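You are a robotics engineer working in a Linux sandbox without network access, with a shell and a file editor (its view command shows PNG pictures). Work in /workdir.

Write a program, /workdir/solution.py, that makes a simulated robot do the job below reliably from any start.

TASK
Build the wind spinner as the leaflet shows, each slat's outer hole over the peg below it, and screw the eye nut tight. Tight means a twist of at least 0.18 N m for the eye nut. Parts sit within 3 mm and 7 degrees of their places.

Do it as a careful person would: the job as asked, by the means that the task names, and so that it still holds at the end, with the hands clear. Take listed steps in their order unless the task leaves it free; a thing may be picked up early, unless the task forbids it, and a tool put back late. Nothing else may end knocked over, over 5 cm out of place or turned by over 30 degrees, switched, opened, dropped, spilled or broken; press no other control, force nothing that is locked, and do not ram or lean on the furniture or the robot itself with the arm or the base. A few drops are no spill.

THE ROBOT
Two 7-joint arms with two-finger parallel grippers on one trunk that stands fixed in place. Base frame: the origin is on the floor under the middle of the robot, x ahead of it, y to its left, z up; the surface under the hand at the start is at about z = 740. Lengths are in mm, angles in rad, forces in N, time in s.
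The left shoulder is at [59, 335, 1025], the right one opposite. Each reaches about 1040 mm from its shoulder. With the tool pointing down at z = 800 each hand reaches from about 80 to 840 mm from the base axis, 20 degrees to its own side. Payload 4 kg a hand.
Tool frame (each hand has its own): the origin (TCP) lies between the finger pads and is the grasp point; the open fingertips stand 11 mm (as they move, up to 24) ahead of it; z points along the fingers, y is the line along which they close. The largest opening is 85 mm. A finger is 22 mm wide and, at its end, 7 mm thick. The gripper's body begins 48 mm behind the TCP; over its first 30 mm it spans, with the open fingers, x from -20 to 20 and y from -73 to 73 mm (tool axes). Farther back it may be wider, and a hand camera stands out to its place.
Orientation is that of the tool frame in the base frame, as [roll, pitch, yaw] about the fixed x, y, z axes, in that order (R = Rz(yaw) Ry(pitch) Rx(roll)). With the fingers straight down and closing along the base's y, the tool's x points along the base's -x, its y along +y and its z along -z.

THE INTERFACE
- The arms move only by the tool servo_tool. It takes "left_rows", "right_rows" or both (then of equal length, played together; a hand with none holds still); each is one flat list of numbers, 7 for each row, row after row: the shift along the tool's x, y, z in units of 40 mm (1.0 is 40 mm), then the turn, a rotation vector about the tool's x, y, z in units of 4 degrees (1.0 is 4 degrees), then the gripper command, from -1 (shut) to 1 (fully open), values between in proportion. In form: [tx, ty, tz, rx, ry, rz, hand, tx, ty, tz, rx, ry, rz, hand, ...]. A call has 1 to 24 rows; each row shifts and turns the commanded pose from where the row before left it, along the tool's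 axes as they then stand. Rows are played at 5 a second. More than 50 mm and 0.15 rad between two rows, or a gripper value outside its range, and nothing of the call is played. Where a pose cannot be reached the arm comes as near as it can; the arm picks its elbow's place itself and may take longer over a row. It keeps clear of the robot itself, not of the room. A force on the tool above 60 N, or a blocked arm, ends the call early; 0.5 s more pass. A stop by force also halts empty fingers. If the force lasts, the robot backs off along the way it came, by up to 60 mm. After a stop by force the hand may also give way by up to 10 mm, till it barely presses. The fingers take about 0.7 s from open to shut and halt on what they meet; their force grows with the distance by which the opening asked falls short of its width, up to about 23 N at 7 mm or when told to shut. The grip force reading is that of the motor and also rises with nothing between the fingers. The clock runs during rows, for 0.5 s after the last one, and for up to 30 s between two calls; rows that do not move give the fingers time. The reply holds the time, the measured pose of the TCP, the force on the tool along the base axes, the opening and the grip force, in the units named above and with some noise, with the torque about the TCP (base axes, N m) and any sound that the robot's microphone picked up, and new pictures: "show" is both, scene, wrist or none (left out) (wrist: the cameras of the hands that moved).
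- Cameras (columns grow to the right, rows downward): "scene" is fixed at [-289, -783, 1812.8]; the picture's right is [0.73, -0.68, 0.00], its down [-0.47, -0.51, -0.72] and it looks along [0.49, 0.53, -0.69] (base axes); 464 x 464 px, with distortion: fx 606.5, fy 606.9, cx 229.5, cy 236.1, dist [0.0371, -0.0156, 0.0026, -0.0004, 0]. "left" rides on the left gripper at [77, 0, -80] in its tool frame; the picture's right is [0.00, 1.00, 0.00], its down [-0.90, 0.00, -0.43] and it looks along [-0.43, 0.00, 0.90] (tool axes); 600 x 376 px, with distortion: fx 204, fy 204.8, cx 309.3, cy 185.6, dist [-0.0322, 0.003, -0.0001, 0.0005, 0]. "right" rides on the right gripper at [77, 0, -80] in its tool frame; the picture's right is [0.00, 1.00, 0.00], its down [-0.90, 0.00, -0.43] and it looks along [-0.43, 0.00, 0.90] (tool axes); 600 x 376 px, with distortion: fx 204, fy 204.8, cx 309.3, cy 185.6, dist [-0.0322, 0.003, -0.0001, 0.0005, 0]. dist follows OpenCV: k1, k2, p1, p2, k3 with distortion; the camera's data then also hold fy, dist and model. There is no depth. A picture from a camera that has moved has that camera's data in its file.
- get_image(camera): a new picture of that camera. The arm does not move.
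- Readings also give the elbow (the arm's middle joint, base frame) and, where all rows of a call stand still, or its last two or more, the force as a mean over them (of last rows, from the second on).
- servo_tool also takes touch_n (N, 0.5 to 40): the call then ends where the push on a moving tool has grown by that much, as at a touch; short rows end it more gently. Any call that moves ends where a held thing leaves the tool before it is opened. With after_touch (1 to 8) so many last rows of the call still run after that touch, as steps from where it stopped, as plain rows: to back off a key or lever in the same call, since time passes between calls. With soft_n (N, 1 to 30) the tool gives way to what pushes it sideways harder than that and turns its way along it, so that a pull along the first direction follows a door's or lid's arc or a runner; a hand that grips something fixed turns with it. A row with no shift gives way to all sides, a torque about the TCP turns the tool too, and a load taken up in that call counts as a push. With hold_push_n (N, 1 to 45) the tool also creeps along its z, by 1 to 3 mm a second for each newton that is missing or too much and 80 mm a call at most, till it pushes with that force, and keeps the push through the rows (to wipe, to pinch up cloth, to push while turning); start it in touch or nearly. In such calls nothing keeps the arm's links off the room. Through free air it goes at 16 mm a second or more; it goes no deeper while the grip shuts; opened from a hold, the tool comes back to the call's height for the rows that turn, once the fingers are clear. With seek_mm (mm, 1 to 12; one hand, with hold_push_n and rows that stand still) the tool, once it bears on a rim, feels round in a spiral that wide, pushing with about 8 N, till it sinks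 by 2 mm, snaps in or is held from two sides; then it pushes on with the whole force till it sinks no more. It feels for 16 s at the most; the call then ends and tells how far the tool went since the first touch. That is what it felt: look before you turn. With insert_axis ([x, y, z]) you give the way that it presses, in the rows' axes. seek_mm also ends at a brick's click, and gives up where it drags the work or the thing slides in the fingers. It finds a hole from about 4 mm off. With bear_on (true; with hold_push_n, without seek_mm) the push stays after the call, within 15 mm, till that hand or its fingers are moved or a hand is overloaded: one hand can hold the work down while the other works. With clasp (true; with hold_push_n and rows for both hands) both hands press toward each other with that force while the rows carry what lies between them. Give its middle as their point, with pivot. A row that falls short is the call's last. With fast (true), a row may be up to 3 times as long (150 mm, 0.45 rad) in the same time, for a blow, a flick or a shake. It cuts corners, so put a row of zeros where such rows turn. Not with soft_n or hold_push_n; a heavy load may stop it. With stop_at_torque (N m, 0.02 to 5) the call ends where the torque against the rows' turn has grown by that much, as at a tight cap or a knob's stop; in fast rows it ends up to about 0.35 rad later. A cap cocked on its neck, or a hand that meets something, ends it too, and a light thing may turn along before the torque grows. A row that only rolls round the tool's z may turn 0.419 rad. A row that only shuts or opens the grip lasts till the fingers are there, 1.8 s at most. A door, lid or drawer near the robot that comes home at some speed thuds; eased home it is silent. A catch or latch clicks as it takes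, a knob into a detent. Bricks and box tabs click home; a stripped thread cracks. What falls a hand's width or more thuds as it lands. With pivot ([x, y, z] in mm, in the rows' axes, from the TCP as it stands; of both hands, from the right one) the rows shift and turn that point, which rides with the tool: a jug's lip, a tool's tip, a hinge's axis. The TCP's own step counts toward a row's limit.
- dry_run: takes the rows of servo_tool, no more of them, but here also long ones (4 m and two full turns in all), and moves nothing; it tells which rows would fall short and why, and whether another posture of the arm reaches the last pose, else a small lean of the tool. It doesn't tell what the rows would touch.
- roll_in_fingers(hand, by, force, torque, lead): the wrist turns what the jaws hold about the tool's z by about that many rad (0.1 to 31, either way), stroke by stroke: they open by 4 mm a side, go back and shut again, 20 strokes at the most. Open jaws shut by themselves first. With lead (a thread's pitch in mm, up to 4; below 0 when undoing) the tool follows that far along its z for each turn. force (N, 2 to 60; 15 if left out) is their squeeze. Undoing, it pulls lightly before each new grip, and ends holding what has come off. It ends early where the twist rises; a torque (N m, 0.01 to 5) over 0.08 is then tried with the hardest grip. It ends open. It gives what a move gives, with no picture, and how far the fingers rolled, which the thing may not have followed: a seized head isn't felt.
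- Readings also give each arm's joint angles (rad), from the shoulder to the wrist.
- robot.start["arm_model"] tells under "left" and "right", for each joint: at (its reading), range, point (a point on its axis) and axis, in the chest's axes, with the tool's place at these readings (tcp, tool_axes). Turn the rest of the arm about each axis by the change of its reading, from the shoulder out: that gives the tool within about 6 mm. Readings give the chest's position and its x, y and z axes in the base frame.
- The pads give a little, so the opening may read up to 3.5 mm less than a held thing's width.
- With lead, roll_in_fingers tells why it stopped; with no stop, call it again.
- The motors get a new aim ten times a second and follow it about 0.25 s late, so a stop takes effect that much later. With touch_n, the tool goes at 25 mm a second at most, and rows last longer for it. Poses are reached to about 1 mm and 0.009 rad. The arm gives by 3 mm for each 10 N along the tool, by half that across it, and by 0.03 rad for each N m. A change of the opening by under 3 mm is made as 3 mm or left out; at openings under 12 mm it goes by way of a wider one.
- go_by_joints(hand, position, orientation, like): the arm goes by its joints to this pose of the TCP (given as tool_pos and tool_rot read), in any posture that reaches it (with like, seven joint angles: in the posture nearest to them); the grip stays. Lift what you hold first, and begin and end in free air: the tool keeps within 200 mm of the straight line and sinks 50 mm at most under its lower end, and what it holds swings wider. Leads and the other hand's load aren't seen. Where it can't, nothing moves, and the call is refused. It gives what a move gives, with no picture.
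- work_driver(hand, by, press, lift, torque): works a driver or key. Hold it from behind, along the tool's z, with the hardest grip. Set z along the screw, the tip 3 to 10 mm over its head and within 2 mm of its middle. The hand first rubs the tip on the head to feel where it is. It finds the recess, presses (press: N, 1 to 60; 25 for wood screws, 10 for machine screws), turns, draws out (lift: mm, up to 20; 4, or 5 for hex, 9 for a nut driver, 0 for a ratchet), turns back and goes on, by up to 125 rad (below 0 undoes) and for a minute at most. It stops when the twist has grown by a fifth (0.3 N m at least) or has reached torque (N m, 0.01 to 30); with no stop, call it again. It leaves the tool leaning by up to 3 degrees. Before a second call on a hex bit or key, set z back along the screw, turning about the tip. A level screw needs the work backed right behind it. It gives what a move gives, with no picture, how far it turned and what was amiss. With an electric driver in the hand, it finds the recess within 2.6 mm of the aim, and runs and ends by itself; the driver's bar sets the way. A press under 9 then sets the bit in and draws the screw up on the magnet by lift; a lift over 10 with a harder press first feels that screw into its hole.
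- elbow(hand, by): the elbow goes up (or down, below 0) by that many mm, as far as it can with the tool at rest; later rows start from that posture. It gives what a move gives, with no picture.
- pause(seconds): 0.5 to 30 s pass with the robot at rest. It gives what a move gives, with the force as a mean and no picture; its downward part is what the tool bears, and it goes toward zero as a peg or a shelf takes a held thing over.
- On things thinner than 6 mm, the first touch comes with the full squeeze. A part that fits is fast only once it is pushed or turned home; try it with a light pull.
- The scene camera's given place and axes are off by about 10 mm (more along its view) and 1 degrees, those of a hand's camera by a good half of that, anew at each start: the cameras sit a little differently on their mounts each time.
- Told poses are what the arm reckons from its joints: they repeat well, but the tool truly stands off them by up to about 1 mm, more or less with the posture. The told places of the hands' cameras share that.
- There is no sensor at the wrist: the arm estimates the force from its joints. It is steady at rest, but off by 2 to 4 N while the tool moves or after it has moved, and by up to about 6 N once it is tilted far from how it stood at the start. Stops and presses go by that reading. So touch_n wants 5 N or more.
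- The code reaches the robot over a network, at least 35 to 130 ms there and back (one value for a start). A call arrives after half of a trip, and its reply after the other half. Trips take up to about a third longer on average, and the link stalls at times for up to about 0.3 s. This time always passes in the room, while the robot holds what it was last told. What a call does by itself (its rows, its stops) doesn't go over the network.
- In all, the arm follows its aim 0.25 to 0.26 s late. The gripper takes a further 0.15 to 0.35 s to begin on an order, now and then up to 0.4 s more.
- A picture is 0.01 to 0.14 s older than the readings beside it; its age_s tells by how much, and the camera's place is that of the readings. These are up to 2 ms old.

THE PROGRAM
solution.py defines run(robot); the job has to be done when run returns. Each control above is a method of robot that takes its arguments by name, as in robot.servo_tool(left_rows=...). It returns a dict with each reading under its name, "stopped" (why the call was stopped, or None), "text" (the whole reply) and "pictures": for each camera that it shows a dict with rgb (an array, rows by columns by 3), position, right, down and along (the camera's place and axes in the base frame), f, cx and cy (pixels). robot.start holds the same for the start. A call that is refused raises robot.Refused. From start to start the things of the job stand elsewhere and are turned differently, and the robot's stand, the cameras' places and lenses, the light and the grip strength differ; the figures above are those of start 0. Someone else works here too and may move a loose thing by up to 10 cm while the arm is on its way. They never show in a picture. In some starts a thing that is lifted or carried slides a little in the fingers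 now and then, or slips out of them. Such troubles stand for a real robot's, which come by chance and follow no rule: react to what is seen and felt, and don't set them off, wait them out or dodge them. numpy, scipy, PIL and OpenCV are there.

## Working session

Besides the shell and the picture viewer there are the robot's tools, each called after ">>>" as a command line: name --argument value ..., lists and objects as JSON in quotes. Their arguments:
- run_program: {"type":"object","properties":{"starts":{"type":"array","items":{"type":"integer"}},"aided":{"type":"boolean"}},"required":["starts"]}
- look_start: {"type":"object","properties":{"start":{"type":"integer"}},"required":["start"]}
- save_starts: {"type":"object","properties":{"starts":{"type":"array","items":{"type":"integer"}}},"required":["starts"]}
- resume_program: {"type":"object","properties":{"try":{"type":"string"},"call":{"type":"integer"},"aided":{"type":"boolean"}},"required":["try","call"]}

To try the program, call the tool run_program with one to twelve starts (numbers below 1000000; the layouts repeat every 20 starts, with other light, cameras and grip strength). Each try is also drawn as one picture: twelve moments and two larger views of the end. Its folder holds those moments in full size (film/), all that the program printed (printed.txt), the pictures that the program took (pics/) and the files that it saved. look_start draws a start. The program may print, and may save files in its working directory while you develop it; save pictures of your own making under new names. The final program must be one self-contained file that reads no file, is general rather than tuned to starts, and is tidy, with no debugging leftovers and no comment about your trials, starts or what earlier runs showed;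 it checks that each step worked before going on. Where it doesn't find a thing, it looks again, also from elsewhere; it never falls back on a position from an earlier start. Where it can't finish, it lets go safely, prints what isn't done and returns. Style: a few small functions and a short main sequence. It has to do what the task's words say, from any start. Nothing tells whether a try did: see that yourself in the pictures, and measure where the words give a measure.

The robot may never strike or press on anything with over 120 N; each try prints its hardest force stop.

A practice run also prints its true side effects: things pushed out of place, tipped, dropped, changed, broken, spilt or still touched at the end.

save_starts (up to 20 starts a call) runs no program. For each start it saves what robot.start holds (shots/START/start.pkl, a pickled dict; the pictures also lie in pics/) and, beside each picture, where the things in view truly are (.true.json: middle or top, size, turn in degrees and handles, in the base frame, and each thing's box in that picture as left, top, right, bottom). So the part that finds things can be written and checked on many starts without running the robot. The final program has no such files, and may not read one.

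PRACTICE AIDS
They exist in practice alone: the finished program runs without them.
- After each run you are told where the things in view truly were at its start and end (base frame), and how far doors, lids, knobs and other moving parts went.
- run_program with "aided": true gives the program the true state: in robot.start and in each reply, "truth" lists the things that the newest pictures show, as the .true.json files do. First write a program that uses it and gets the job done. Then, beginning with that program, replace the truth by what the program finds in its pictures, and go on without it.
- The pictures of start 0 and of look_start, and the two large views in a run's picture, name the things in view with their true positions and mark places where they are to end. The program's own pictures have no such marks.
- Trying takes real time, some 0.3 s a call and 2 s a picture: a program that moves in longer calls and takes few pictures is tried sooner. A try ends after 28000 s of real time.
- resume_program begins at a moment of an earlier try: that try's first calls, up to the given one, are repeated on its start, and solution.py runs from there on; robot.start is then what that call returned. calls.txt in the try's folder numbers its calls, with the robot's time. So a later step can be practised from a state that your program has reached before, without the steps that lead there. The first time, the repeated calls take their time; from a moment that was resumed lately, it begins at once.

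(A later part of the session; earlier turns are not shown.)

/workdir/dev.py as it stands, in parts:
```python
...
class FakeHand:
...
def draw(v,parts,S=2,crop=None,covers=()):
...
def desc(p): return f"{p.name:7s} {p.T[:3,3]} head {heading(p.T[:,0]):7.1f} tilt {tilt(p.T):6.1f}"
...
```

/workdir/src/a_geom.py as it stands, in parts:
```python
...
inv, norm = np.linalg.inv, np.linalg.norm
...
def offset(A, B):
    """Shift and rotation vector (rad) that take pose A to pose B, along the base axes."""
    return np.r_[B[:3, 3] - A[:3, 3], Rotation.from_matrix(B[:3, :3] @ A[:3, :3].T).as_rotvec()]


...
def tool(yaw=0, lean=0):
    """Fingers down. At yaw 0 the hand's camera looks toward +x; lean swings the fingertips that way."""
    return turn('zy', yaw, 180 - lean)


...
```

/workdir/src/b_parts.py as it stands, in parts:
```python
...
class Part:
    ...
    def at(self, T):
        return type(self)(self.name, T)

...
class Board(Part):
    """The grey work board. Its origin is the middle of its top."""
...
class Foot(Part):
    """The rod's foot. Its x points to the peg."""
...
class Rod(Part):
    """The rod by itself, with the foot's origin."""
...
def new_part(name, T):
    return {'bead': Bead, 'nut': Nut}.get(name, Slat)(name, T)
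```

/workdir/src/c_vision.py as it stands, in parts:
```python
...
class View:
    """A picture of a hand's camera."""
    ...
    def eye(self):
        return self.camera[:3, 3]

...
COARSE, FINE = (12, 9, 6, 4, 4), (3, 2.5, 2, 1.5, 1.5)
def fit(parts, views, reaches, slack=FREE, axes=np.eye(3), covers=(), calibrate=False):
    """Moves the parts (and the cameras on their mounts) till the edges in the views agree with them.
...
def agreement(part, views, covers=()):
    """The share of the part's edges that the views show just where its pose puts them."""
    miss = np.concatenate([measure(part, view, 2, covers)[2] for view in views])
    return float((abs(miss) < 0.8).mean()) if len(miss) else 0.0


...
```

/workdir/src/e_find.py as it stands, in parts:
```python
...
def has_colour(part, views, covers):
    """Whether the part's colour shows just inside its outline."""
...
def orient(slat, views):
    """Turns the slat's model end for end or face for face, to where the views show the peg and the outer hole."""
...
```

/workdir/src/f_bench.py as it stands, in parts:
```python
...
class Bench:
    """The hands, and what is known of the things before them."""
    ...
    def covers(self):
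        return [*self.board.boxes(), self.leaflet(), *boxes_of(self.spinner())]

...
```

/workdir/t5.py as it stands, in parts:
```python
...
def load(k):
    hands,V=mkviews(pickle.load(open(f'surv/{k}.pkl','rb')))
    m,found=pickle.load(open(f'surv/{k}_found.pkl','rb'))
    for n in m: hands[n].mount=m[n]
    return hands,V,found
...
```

>>> run_program --starts '[0]'

```text
start 0: the program ran to its end; ended at 899 s after 352 calls; force stops 0; side effects: spinner slat5 is still touched; picture: runs/016_start0/film.png
truly, at the start (base frame, mm): spinner rod middle [387.0, -35.0, 845.0], turned 86.0 degrees; blue slat middle [309.0, 307.0, 765.0], turned 113.0 degrees; green slat middle [266.0, -340.0, 765.0], turned 90.0 degrees; yellow slat middle [326.0, 170.0, 765.0], turned -90.0 degrees; orange slat middle [449.0, -449.0, 765.0], turned -10.0 degrees; red slat middle [386.0, 180.0, 765.0], turned 90.0 degrees; red slat middle [326.0, -340.0, 765.0], turned -90.0 degrees; orange slat middle [270.0, 174.0, 765.0], turned 81.0 degrees; yellow slat middle [506.0, -330.0, 765.0], turned 90.0 degrees; green slat middle [493.0, 251.0, 765.0], turned -48.0 degrees; blue slat middle [386.0, -320.0, 765.0], turned -90.0 degrees; pine bead middle [506.0, 120.0, 764.0], turned -90.0 degrees; eye nut middle [300.0, 26.0, 764.0], turned 140.0 degrees; wind spinner leaflet middle [648.0, -80.0, 873.0], turned -90.0 degrees; grey work board middle [386.0, -80.0, 747.0], turned -90.0 degrees
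truly, at the end (base frame, mm): spinner rod middle [387.0, -35.0, 845.0], turned 86.0 degrees; blue slat middle [309.0, 307.0, 765.0], turned 113.0 degrees; green slat middle [266.0, -340.0, 765.0], turned 90.0 degrees; yellow slat middle [388.0, -35.0, 813.0], turned 126.0 degrees; orange slat middle [449.0, -449.0, 765.0], turned -10.0 degrees; red slat middle [387.0, -35.0, 839.0], turned 166.0 degrees; red slat middle [393.0, -90.0, 970.0], turned 6.0 degrees; orange slat middle [387.0, -35.0, 826.0], turned -34.0 degrees; yellow slat middle [506.0, -330.0, 765.0], turned 90.0 degrees; green slat middle [388.0, -35.0, 800.0], turned -74.0 degrees; blue slat middle [387.0, -35.0, 787.0], turned 86.0 degrees; pine bead middle [506.0, 120.0, 764.0], turned -90.0 degrees; eye nut middle [465.0, -200.0, 777.0], turned -134.0 degrees; grey work board middle [386.0, -80.0, 747.0], turned -90.0 degrees; wind spinner leaflet middle [648.0, -80.0, 873.0], turned -90.0 degrees; scrap tray middle [408.0, 810.0, 752.0], turned -90.0 degrees
754.3 ] h90.0 t0.0 right lean 30 w28 op44 r9.7
[346 891s r587]   picked; hover fix [-0.9   0.03 -0.39 -0.01 -0.09 -0.08] r p[ 326.  -290.7  990.3] F[-3.9  1.7 -2.5] M[-0.48 -0.67  0.35] op27.9 gf22.3 
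[350 897s r592]    look 86 inhand [-1.19 -0.47  0.18  0.2   0.21  0.02] ag 0.87
[352 899s r594]    look 87 inhand [ 0.16 -0.3   0.28 -0.05 -0.16 -0.01] ag 0.87
Traceback (most recent call last):
  File "solution.py", line 1448, in run
    try: _run(Counted(robot))
         ~~~~^^^^^^^^^^^^^^^^
  File "solution.py", line 1383, in run
    build(bench)
    ~~~~~^^^^^^^
  File "solution.py", line 1370, in build
    next_step(bench)
    ~~~~~~~~~^^^^^^^
  File "solution.py", line 1454, in next_step
    _ns(b)
    ~~~^^^
  File "solution.py", line 1417, in g
    r=f(*a,**k)
  File "solution.py", line 1345, in next_step
    put_on_rod(bench, way.hand)
    ~~~~~~~~~~^^^^^^^^^^^^^^^^^
  File "solution.py", line 1320, in put_on_rod
    way = sight_rod(bench, hand)
  File "solution.py", line 1283, in sight_rod
    if not bench.follow(views):
           ~~~~~~~~~~~~^^^^^^^
  File "solution.py", line 1417, in g
    r=f(*a,**k)
  File "solution.py", line 1063, in follow
    if agreement(new, views, covers) < 0.5:
       ~~~~~~~~~^^^^^^^^^^^^^^^^^^^^
  File "solution.py", line 536, in agreement
    miss = np.concatenate([measure(part, view, 2, covers)[2] for view in views])
ValueError: need at least one array to concatenate
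Traceback (most recent call last):
  File "solution.py", line 1448, in run
    try: _run(Counted(robot))
         ~~~~^^^^^^^^^^^^^^^^
  File "solution.py", line 1383, in run
    build(bench)
    ~~~~~^^^^^^^
  File "solution.py", line 1370, in build
    next_step(bench)
    ~~~~~~~~~^^^^^^^
  File "solution.py", line 1454, in next_step
    _ns(b)
    ~~~^^^
  File "solution.py", line 1417, in g
    r=f(*a,**k)
  File "solution.py", line 1345, in next_step
    put_on_rod(bench, way.hand)
    ~~~~~~~~~~^^^^^^^^^^^^^^^^^
  File "solution.py", line 1320, in put_on_rod
    way = sight_rod(bench, hand)
  File "solution.py", line 1283, in sight_rod
    if not bench.follow(views):
           ~~~~~~~~~~~~^^^^^^^
  File "solution.py", line 1417, in g
    r=f(*a,**k)
  File "solution.py", line 1063, in follow
    if agreement(new, views, covers) < 0.5:
       ~~~~~~~~~^^^^^^^^^^^^^^^^^^^^
  File "solution.py", line 536, in agreement
    miss = np.concatenate([measure(part, view, 2, covers)[2] for view in views])
ValueError: need at least one array to concatenate
```

```bash
cd /workdir; head -120 runs/016_start0/printed.txt | cut -c1-230; ls runs/016_start0 | head -30; wc -l src/*
```

```text
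[30 77s r55] survey 12 of 12 foot [386.8  -33.68 754.3 ] h-94.0 t0.0 ['nut [287.24  10.67 768.91] h139.7 t104.7']
[30 77s r55] == step 0 blue
[30 77s r66]   pick blue [ 386.12 -318.59  754.3 ] h89.9 t0.0 right lean 30 w28 op44 r9.5
[39 129s r82]   picked; hover fix [-0.3   0.02 -0.31  0.01 -0.21  0.01] r p[ 385.9 -269.7  990.3] F[-3.1 -0.2 -2.3] M[-0.24 -0.59  0.27] op27.9 gf22.4 
[43 140s r91]    look 15 inhand [-2.37 -0.15  0.3  -0.19  0.34 -0.13] ag 0.72
[45 142s r93]    look 16 inhand [-0.22 -0.04 -0.11  0.06  0.47 -0.04] ag 0.83
[45 142s r93]    follow True rod moved [ 0.48 -0.43] rod-top [-0.07 -0.99] turn -0.4
[47 145s r96]    on rod; probe [0. 0.] r p[385.7 -49.9 953.7] F[-2.1  3.   1.1] M[-0.2  -0.27 -0.22] op27.9 gf22.8 
[49 153s r109]    set down; calls 2 height -0.2 r p[386.4 -50.2 804.2] F[-4.  -0.8  5.1] M[ 0.16 -0.32 -0.36] op27.9 gf23.4 
[53 158s r112]    inspect True [ 0.    0.    0.   -0.    0.    0.14]
[54 159s r113] == step 1 green
[54 159s r125]   pick green [493.31 251.86 754.3 ] h131.6 t0.0 left lean 30 w28 op44 r9.3
[64 203s r144]   picked; hover fix [-0.92  0.65  0.05 -0.    0.02 -0.14] l p[460.6 287.6 990.5] F[-0.9 -0.4  0.2] M[0.2  0.16 0.  ] op27.9 gf22.7 
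[66 207s r148]    look 19 inhand [ 0.02 -0.33  0.26  0.07 -0.11  0.21] ag 0.86
[68 209s r149]    look 20 inhand [-0.24 -0.09 -0.51 -0.16  0.09  0.12] ag 0.89
[68 209s r150]    follow True rod moved [-0.02 -1.08] rod-top [ 0.25 -0.08] turn 0.1
[70 212s r153]    on rod; probe [0. 0.] l p[383.3 -21.7 953.4] F[0.  0.  0.3] M[ 0.21  0.06 -0.09] op27.9 gf22.7 
[72 220s r165]    set down; calls 2 height 0.2 l p[383.2 -22.2 817.8] F[-0.5  0.6  7.4] M[0.1  0.18 0.13] op27.9 gf23.0 
[76 224s r169]    inspect True [ 0.    0.    0.    0.    0.   -0.13]
[77 226s r169] == step 2 yellow
[77 226s r181]   pick yellow [326.23 170.99 754.3 ] h90.0 t0.0 left lean 30 w28 op44 r8.4
[88 259s r197]   picked; hover fix [-0.02  0.04  0.34  0.05  0.17 -0.04] l p[325.9 122.  990.6] F[-0.7  0.1 -0.3] M[ 0.09 -0.05 -0.33] op27.9 gf23.1 
[90 260s r198] REFUSED go_by_joints it found no way there; nothing moved
[92 261s r199] REFUSED go_by_joints it found no way there; nothing moved
[94 262s r200] REFUSED go_by_joints it found no way there; nothing moved
[96 263s r201] REFUSED go_by_joints it found no way there; nothing moved
[98 264s r202] REFUSED go_by_joints it found no way there; nothing moved
[100 265s r203] REFUSED go_by_joints it found no way there; nothing moved
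[102 267s r204] REFUSED go_by_joints it found no way there; nothing moved
[104 268s r205] REFUSED go_by_joints it found no way there; nothing moved
[106 269s r205] REFUSED go_by_joints it found no way there; nothing moved
[108 270s r206] REFUSED go_by_joints it found no way there; nothing moved
[110 270s r207] REFUSED go_by_joints it found no way there; nothing moved
[112 271s r207] REFUSED go_by_joints it found no way there; nothing moved
Trying again: the hand cannot bring the part to the rod.
[112 271s r207]   lay down
[115 283s r221]   stopped: servo_tool stopped in row 16 (left hand): the force on the tool changed by as much as was asked; the commanded pose now lies on the row's line, as far along as the tool got
[120 293s r226]   laid yellow [466.59 202.23 754.3 ] h-90.0 t0.0
[151 377s r264]    follow True rod moved [0.03 0.28] rod-top [-0.01 -0.72] turn 0.0
[151 377s r268] survey 10 of 10 foot [387.12 -33.12 754.3 ] h-94.2 t0.0 ['nut [287.06  11.02 768.88] h139.0 t104.2']
[151 377s r268] == step 2 yellow
[151 377s r272]   pick yellow [466.57 203.5  754.3 ] h-90.0 t0.0 left lean 30 w28 op44 r9.2
[161 417s r290]   picked; hover fix [ 0.54 -0.17  0.21  0.07  0.21 -0.  ] l p[466.5 252.2 990.1] F[0.6 0.5 0. ] M[-0.11  0.15 -0.11] op27.9 gf23.3 
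[165 425s r296]    look 39 inhand [ 0.76  0.51 -0.7  -0.18  1.97 -0.31] ag 0.42
[167 427s r298]    look 40 inhand [ 0.15  0.03  1.45 -0.04 -1.78  0.13] ag 0.88
[167 427s r298]    follow True rod moved [0.16 0.01] rod-top [-0.08 -0.53] turn 0.0
[169 430s r300]    on rod; probe [0. 0.] l p[377.8 -23.2 952.6] F[0.2 0.4 0.6] M[0.08 0.17 0.08] op27.9 gf22.8 
[171 437s r307]    set down; calls 2 height 0.3 l p[378.5 -23.2 829.8] F[-1.8  1.   7.2] M[0.12 0.07 0.15] op27.9 gf22.7 
[175 442s r312]    inspect True [ 0.    0.    0.    0.    0.   -0.07]
[176 444s r313] == step 3 orange
[176 444s r322]   pick orange [270.19 174.98 754.3 ] h-99.1 t0.0 left lean 30 w28 op44 r9.2
Trying again: the orange part is not where it was.
[214 548s r365]    follow True rod moved [-0.08 -0.06] rod-top [-0.23 -0.79] turn -0.0
[214 548s r369] survey 9 of 9 foot [387.5  -32.58 754.3 ] h-94.2 t0.0 ['nut [287.1   11.01 768.65] h139.3 t104.4']
[214 548s r369] == step 3 orange
[214 548s r374]   pick nut [287.1   11.01 768.65] h139.3 t104.4 left lean 110 w23.5 op39.5 r4.6
[224 584s r388]   picked; hover fix [-0.43 -0.26  0.04  0.22  2.7  -0.6 ] l p[283.3   5.  989.9] F[ 0.9 -0.4 -0.6] M[ 0.2   0.1  -0.17] op23.9 gf23.0 
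[224 584s r388]   hand over
[225 585s r389]    look 58 inhand [0.21 1.05 0.51 1.48 0.09 0.02] ag 0.94
[229 595s r395]    look 59 inhand [ 0.08 -0.67 -0.67  1.   -0.04 -0.1 ] ag 0.94
[236 608s r401]   handed over r p[ 466.3   73.7 1036.9] F[-5.2  0.3  1.1] M[ 0.02 -0.07 -0.48] op7.1 gf22.7 
[238 615s r406]    look 60 inhand [ 0.26  0.2  -2.9   0.02  0.25  0.  ] ag 1.0
[238 615s r406]   lay down
[243 630s r419]   stopped: servo_tool stopped in row 16 (right hand): the force on the tool changed by as much as was asked; the commanded pose now lies on the row's line, as far along as the tool got
[248 640s r423]   laid nut [ 465.87 -198.77  754.3 ] h-132.3 t0.0
[248 640s r423]   pick orange [270.32 175.01 754.3 ] h-99.1 t0.0 left lean 30 w28 op44 r9.2
Trying again: the orange part is not where it was.
[285 740s r465]    follow True rod moved [0.03 0.16] rod-top [-0.33 -0.54] turn 0.0
[285 740s r470] survey 9 of 9 foot [387.63 -32.67 754.3 ] h-94.2 t0.0 []
[285 740s r470] == step 3 orange
[285 740s r475]   pick orange [270.23 174.96 754.3 ] h-99.1 t0.0 left lean 30 w28 op44 r9.2
[295 779s r491]   picked; hover fix [-0.59 -0.23  0.09 -0.01  0.05 -0.14] l p[263.  126.1 990.1] F[ 0.5  2.  -0.7] M[-0.19  0.21 -0.03] op27.9 gf22.4 
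[299 788s r497]    look 78 inhand [ 1.01 -0.45  0.07  0.07 -0.06  0.23] ag 0.87
[301 790s r499]    look 79 inhand [ 0.33 -0.27 -0.27 -0.07 -0.13 -0.02] ag 0.91
[301 790s r499]    follow True rod moved [ 0.17 -0.77] rod-top [-0.02 -0.78] turn -0.1
[303 794s r501]    on rod; probe [0. 0.] l p[376.3 -28.6 953.6] F[-0.6  1.4  0.9] M[ 0.14 -0.06  0.01] op27.9 gf23.3 
[305 800s r511]    set down; calls 2 height 0.4 l p[376.8 -28.8 843.9] F[-1.1  1.4  6. ] M[0.14 0.01 0.04] op27.9 gf23.4 
[309 805s r516]    inspect True [0.   0.   0.   0.   0.   0.28]
[310 806s r517] == step 4 red
[310 806s r521]   pick red [386.25 180.87 754.3 ] h-90.0 t0.0 left lean 30 w28 op44 r9.3
[321 834s r535]   picked; hover fix [ 1.2   0.05 -0.05  0.01  0.28 -0.02] l p[386.1 229.1 989.9] F[-0.3  0.2  0.2] M[ 0.26 -0.05 -0.04] op27.9 gf22.7 
[325 848s r545]    look 82 inhand [ 0.39  0.76  1.48 -0.14 -0.31 -0.11] ag 0.88
[327 850s r547]    look 83 inhand [-0.04 -0.32 -0.13 -0.03  0.04 -0.04] ag 0.83
[327 850s r547]    follow True rod moved [-0.14  0.34] rod-top [ 0.2  -0.23] turn -0.1
[329 854s r549]    on rod; probe [0. 0.] l p[373.7 -32.1 951.9] F[ 0.4  2.  -0.3] M[-0.34  0.08 -0.21] op27.9 gf22.4 
[331 859s r559]    set down; calls 2 height 0.5 l p[373.4 -32.7 855.6] F[-0.9  2.9  8.1] M[-0.09 -0.04 -0.18] op27.9 gf22.7 
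[335 865s r567]    inspect True [0.   0.   0.   0.   0.   0.15]
[336 866s r567] == step 5 red
[336 866s r572]   pick red [ 326.21 -338.62  754.3 ] h90.0 t0.0 right lean 30 w28 op44 r9.7
[346 891s r587]   picked; hover fix [-0.9   0.03 -0.39 -0.01 -0.09 -0.08] r p[ 326.  -290.7  990.3] F[-3.9  1.7 -2.5] M[-0.48 -0.67  0.35] op27.9 gf22.3 
[350 897s r592]    look 86 inhand [-1.19 -0.47  0.18  0.2   0.21  0.02] ag 0.87
[352 899s r594]    look 87 inhand [ 0.16 -0.3   0.28 -0.05 -0.16 -0.01] ag 0.87
Traceback (most recent call last):
  File "solution.py", line 1448, in run
    try: _run(Counted(robot))
         ~~~~^^^^^^^^^^^^^^^^
  File "solution.py", line 1383, in run
    build(bench)
    ~~~~~^^^^^^^
  File "solution.py", line 1370, in build
    next_step(bench)
    ~~~~~~~~~^^^^^^^
  File "solution.py", line 1454, in next_step
    _ns(b)
    ~~~^^^
  File "solution.py", line 1417, in g
    r=f(*a,**k)
  File "solution.py", line 1345, in next_step
    put_on_rod(bench, way.hand)
    ~~~~~~~~~~^^^^^^^^^^^^^^^^^
  File "solution.py", line 1320, in put_on_rod
    way = sight_rod(bench, hand)
  File "solution.py", line 1283, in sight_rod
    if not bench.follow(views):
           ~~~~~~~~~~~~^^^^^^^
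  File "solution.py", line 1417, in g
    r=f(*a,**k)
  File "solution.py", line 1063, in follow
    if agreement(new, views, covers) < 0.5:
       ~~~~~~~~~^^^^^^^^^^^^^^^^^^^^
calls.txt
film
film.png
log.pkl
pics
printed.txt
snap_151.pkl
snap_176.pkl
snap_214.pkl
snap_285.pkl
snap_30.pkl
snap_310.pkl
snap_336.pkl
snap_54.pkl
snap_77.pkl
solution.py
  153 src/a_geom.py
  217 src/b_parts.py
  178 src/c_vision.py
  187 src/d_hand.py
  179 src/e_find.py
  154 src/f_bench.py
  111 src/g_plan.py
  166 src/h_act.py
   42 src/i_main.py
 1387 total
```

View /workdir/runs/016_start0/film.png

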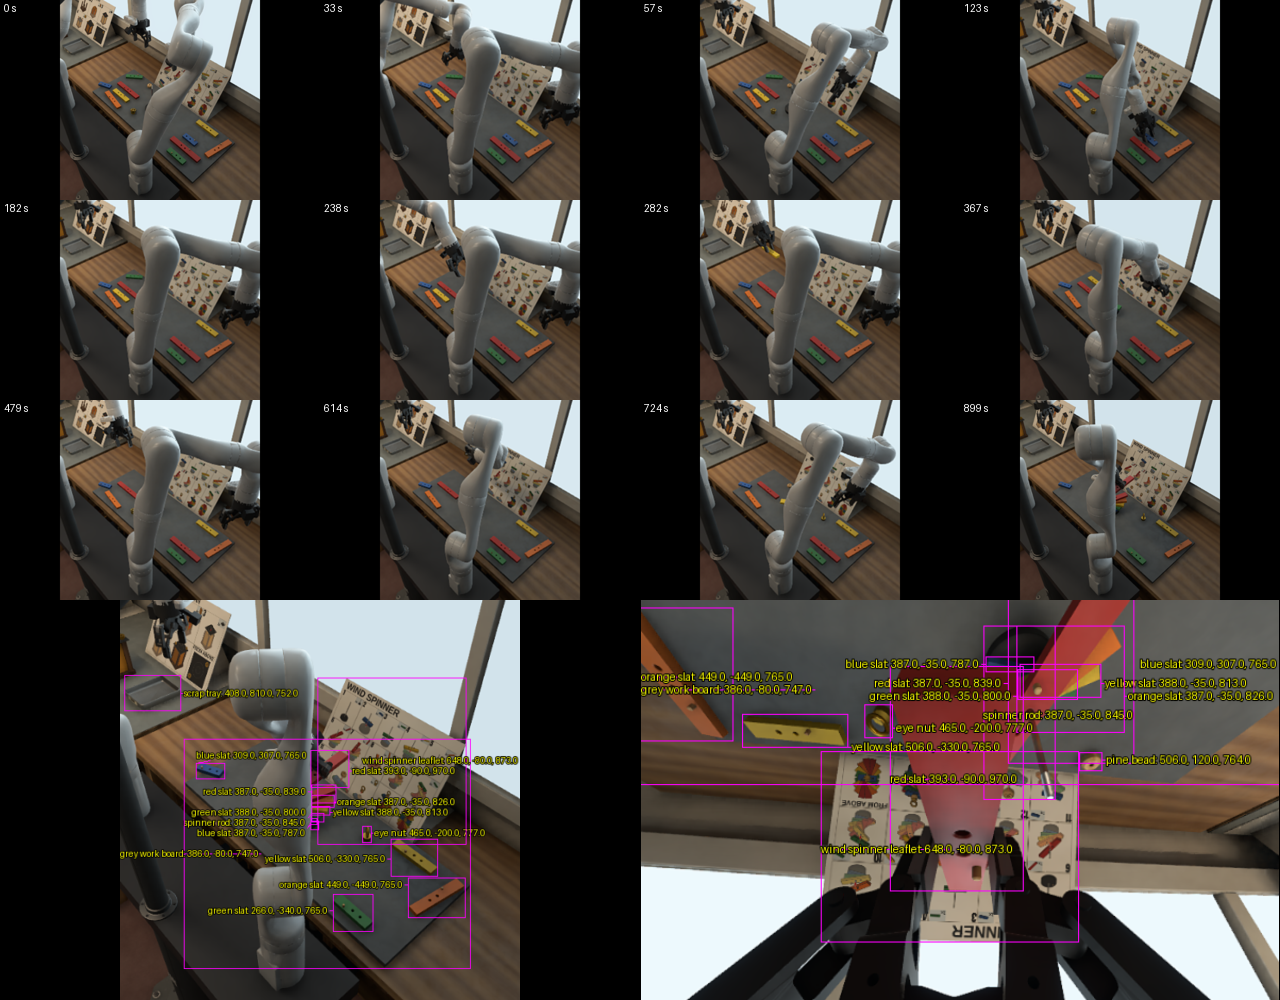

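```bash
cd /workdir && cat > rp.py <<'E'
from dev import *
class FakeRobot:
    def __init__(s,k): s.start=pickle.load(open(f'/workdir/shots/{k%20}/start.pkl','rb'))
def restore(b,S):
    for h,d in zip(b.hands,S['hands']):
        for k,v in d.items(): setattr(h,k,v)
        if h.load: h.load=new_part(*h.load)
    b.board,b.foot,b.rod=Board('board',S['board']),Foot('foot',S['foot']),Rod('rod',S['rod'])
    b.loose=[new_part(*p) for p in S['loose']]; b.stack=[new_part(*p) for p in S['stack']]
    return b
def rundir(n): return glob.glob(f'/workdir/runs/{n:03d}_start{CUR[0]}*')[0]
def bench_at(d,call):
    k=int(d.split('start')[1].split('_')[0].split('/')[0]); return restore(Bench(FakeRobot(k)),pickle.load(open(f'{d}/snap_{call}.pkl','rb')))
def logs(d): return pickle.load(open(f'{d}/log.pkl','rb'))
def view_of(L,i):
    d=L[i]; h=FakeHand(d['hand']); h.mount=d['mount']; h.grey=d['grey']; h.pose=d['tool']; h.opening=d['opening']; return View(d,h)
def six(T,U=np.eye(4)): return offset(U,T)*[1,1,1,57.3,57.3,57.3]
def sheet(ims,cols=2):
    ims=list(ims); ims+=[ims[0]*0]*(-len(ims)%cols)
    cv2.imwrite('/workdir/my/z.png',np.vstack([np.hstack(ims[i:i+cols]) for i in range(0,len(ims),cols)]))
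E
sed -n '86,94p' runs/016_start0/calls.txt | cut -c1-330; python - <<'E'
from rp import *
d='runs/016_start0'; L=logs(d); print([(i,l['call']) for i,l in enumerate(L) if l['call'] in range(176,186) or l['call'] in range(248,258)])
ims=[]
for call,rng in ((176,range(177,185)),(214,range(249,257))):
    b=bench_at(d,call); i=[i for i,l in enumerate(L) if l['call'] in rng][0]; v=view_of(L,i)
    p=min((p for p in b.loose if p.name=='orange'),key=lambda p:norm((p.T-b.rod.T)[:2,3]))
    s=p.at(p.T); fit([s],[v],COARSE[2:]+FINE,(4,4,.5,.5,.5,4),covers=b.covers()); print(six(inv(p.T)@s.T),agreement(s,[v],b.covers()),has_colour(s,[v],b.covers()))
    orient(s,[v]); print(desc(p),desc(s)); ims.append(draw(v,[s],1))
for i in (39,40,86,87):
    v=view_of(L,i); ims.append(draw(v,[new_part(L[i]['load'],v.tool@L[i]['grip'])],1))
sheet(ims)
E
```

```text
86 255.6 s servo_tool
87 257.8 s servo_tool
88 259.1 s servo_tool
89 260.4 s servo_tool
90 261.1 s servo_tool
91 261.9 s servo_tool
92 262.7 s servo_tool
93 264.0 s servo_tool
94 265.1 s servo_tool
[(42, 181), (62, 252)]
[-0.3  -0.03  0.04 -0.02 -0.02 -0.09] 1.0 True
orange  [270.19 174.98 754.3 ] head   -99.1 tilt    0.0 orange  [270.21 175.28 767.34] head   -99.2 tilt  180.0
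[-0.45 -0.32  0.23 -0.06  0.14 -0.11] 1.0 True
orange  [270.32 175.01 754.3 ] head   -99.1 tilt    0.0 orange  [270.09 175.47 767.53] head   -99.2 tilt  179.8
```

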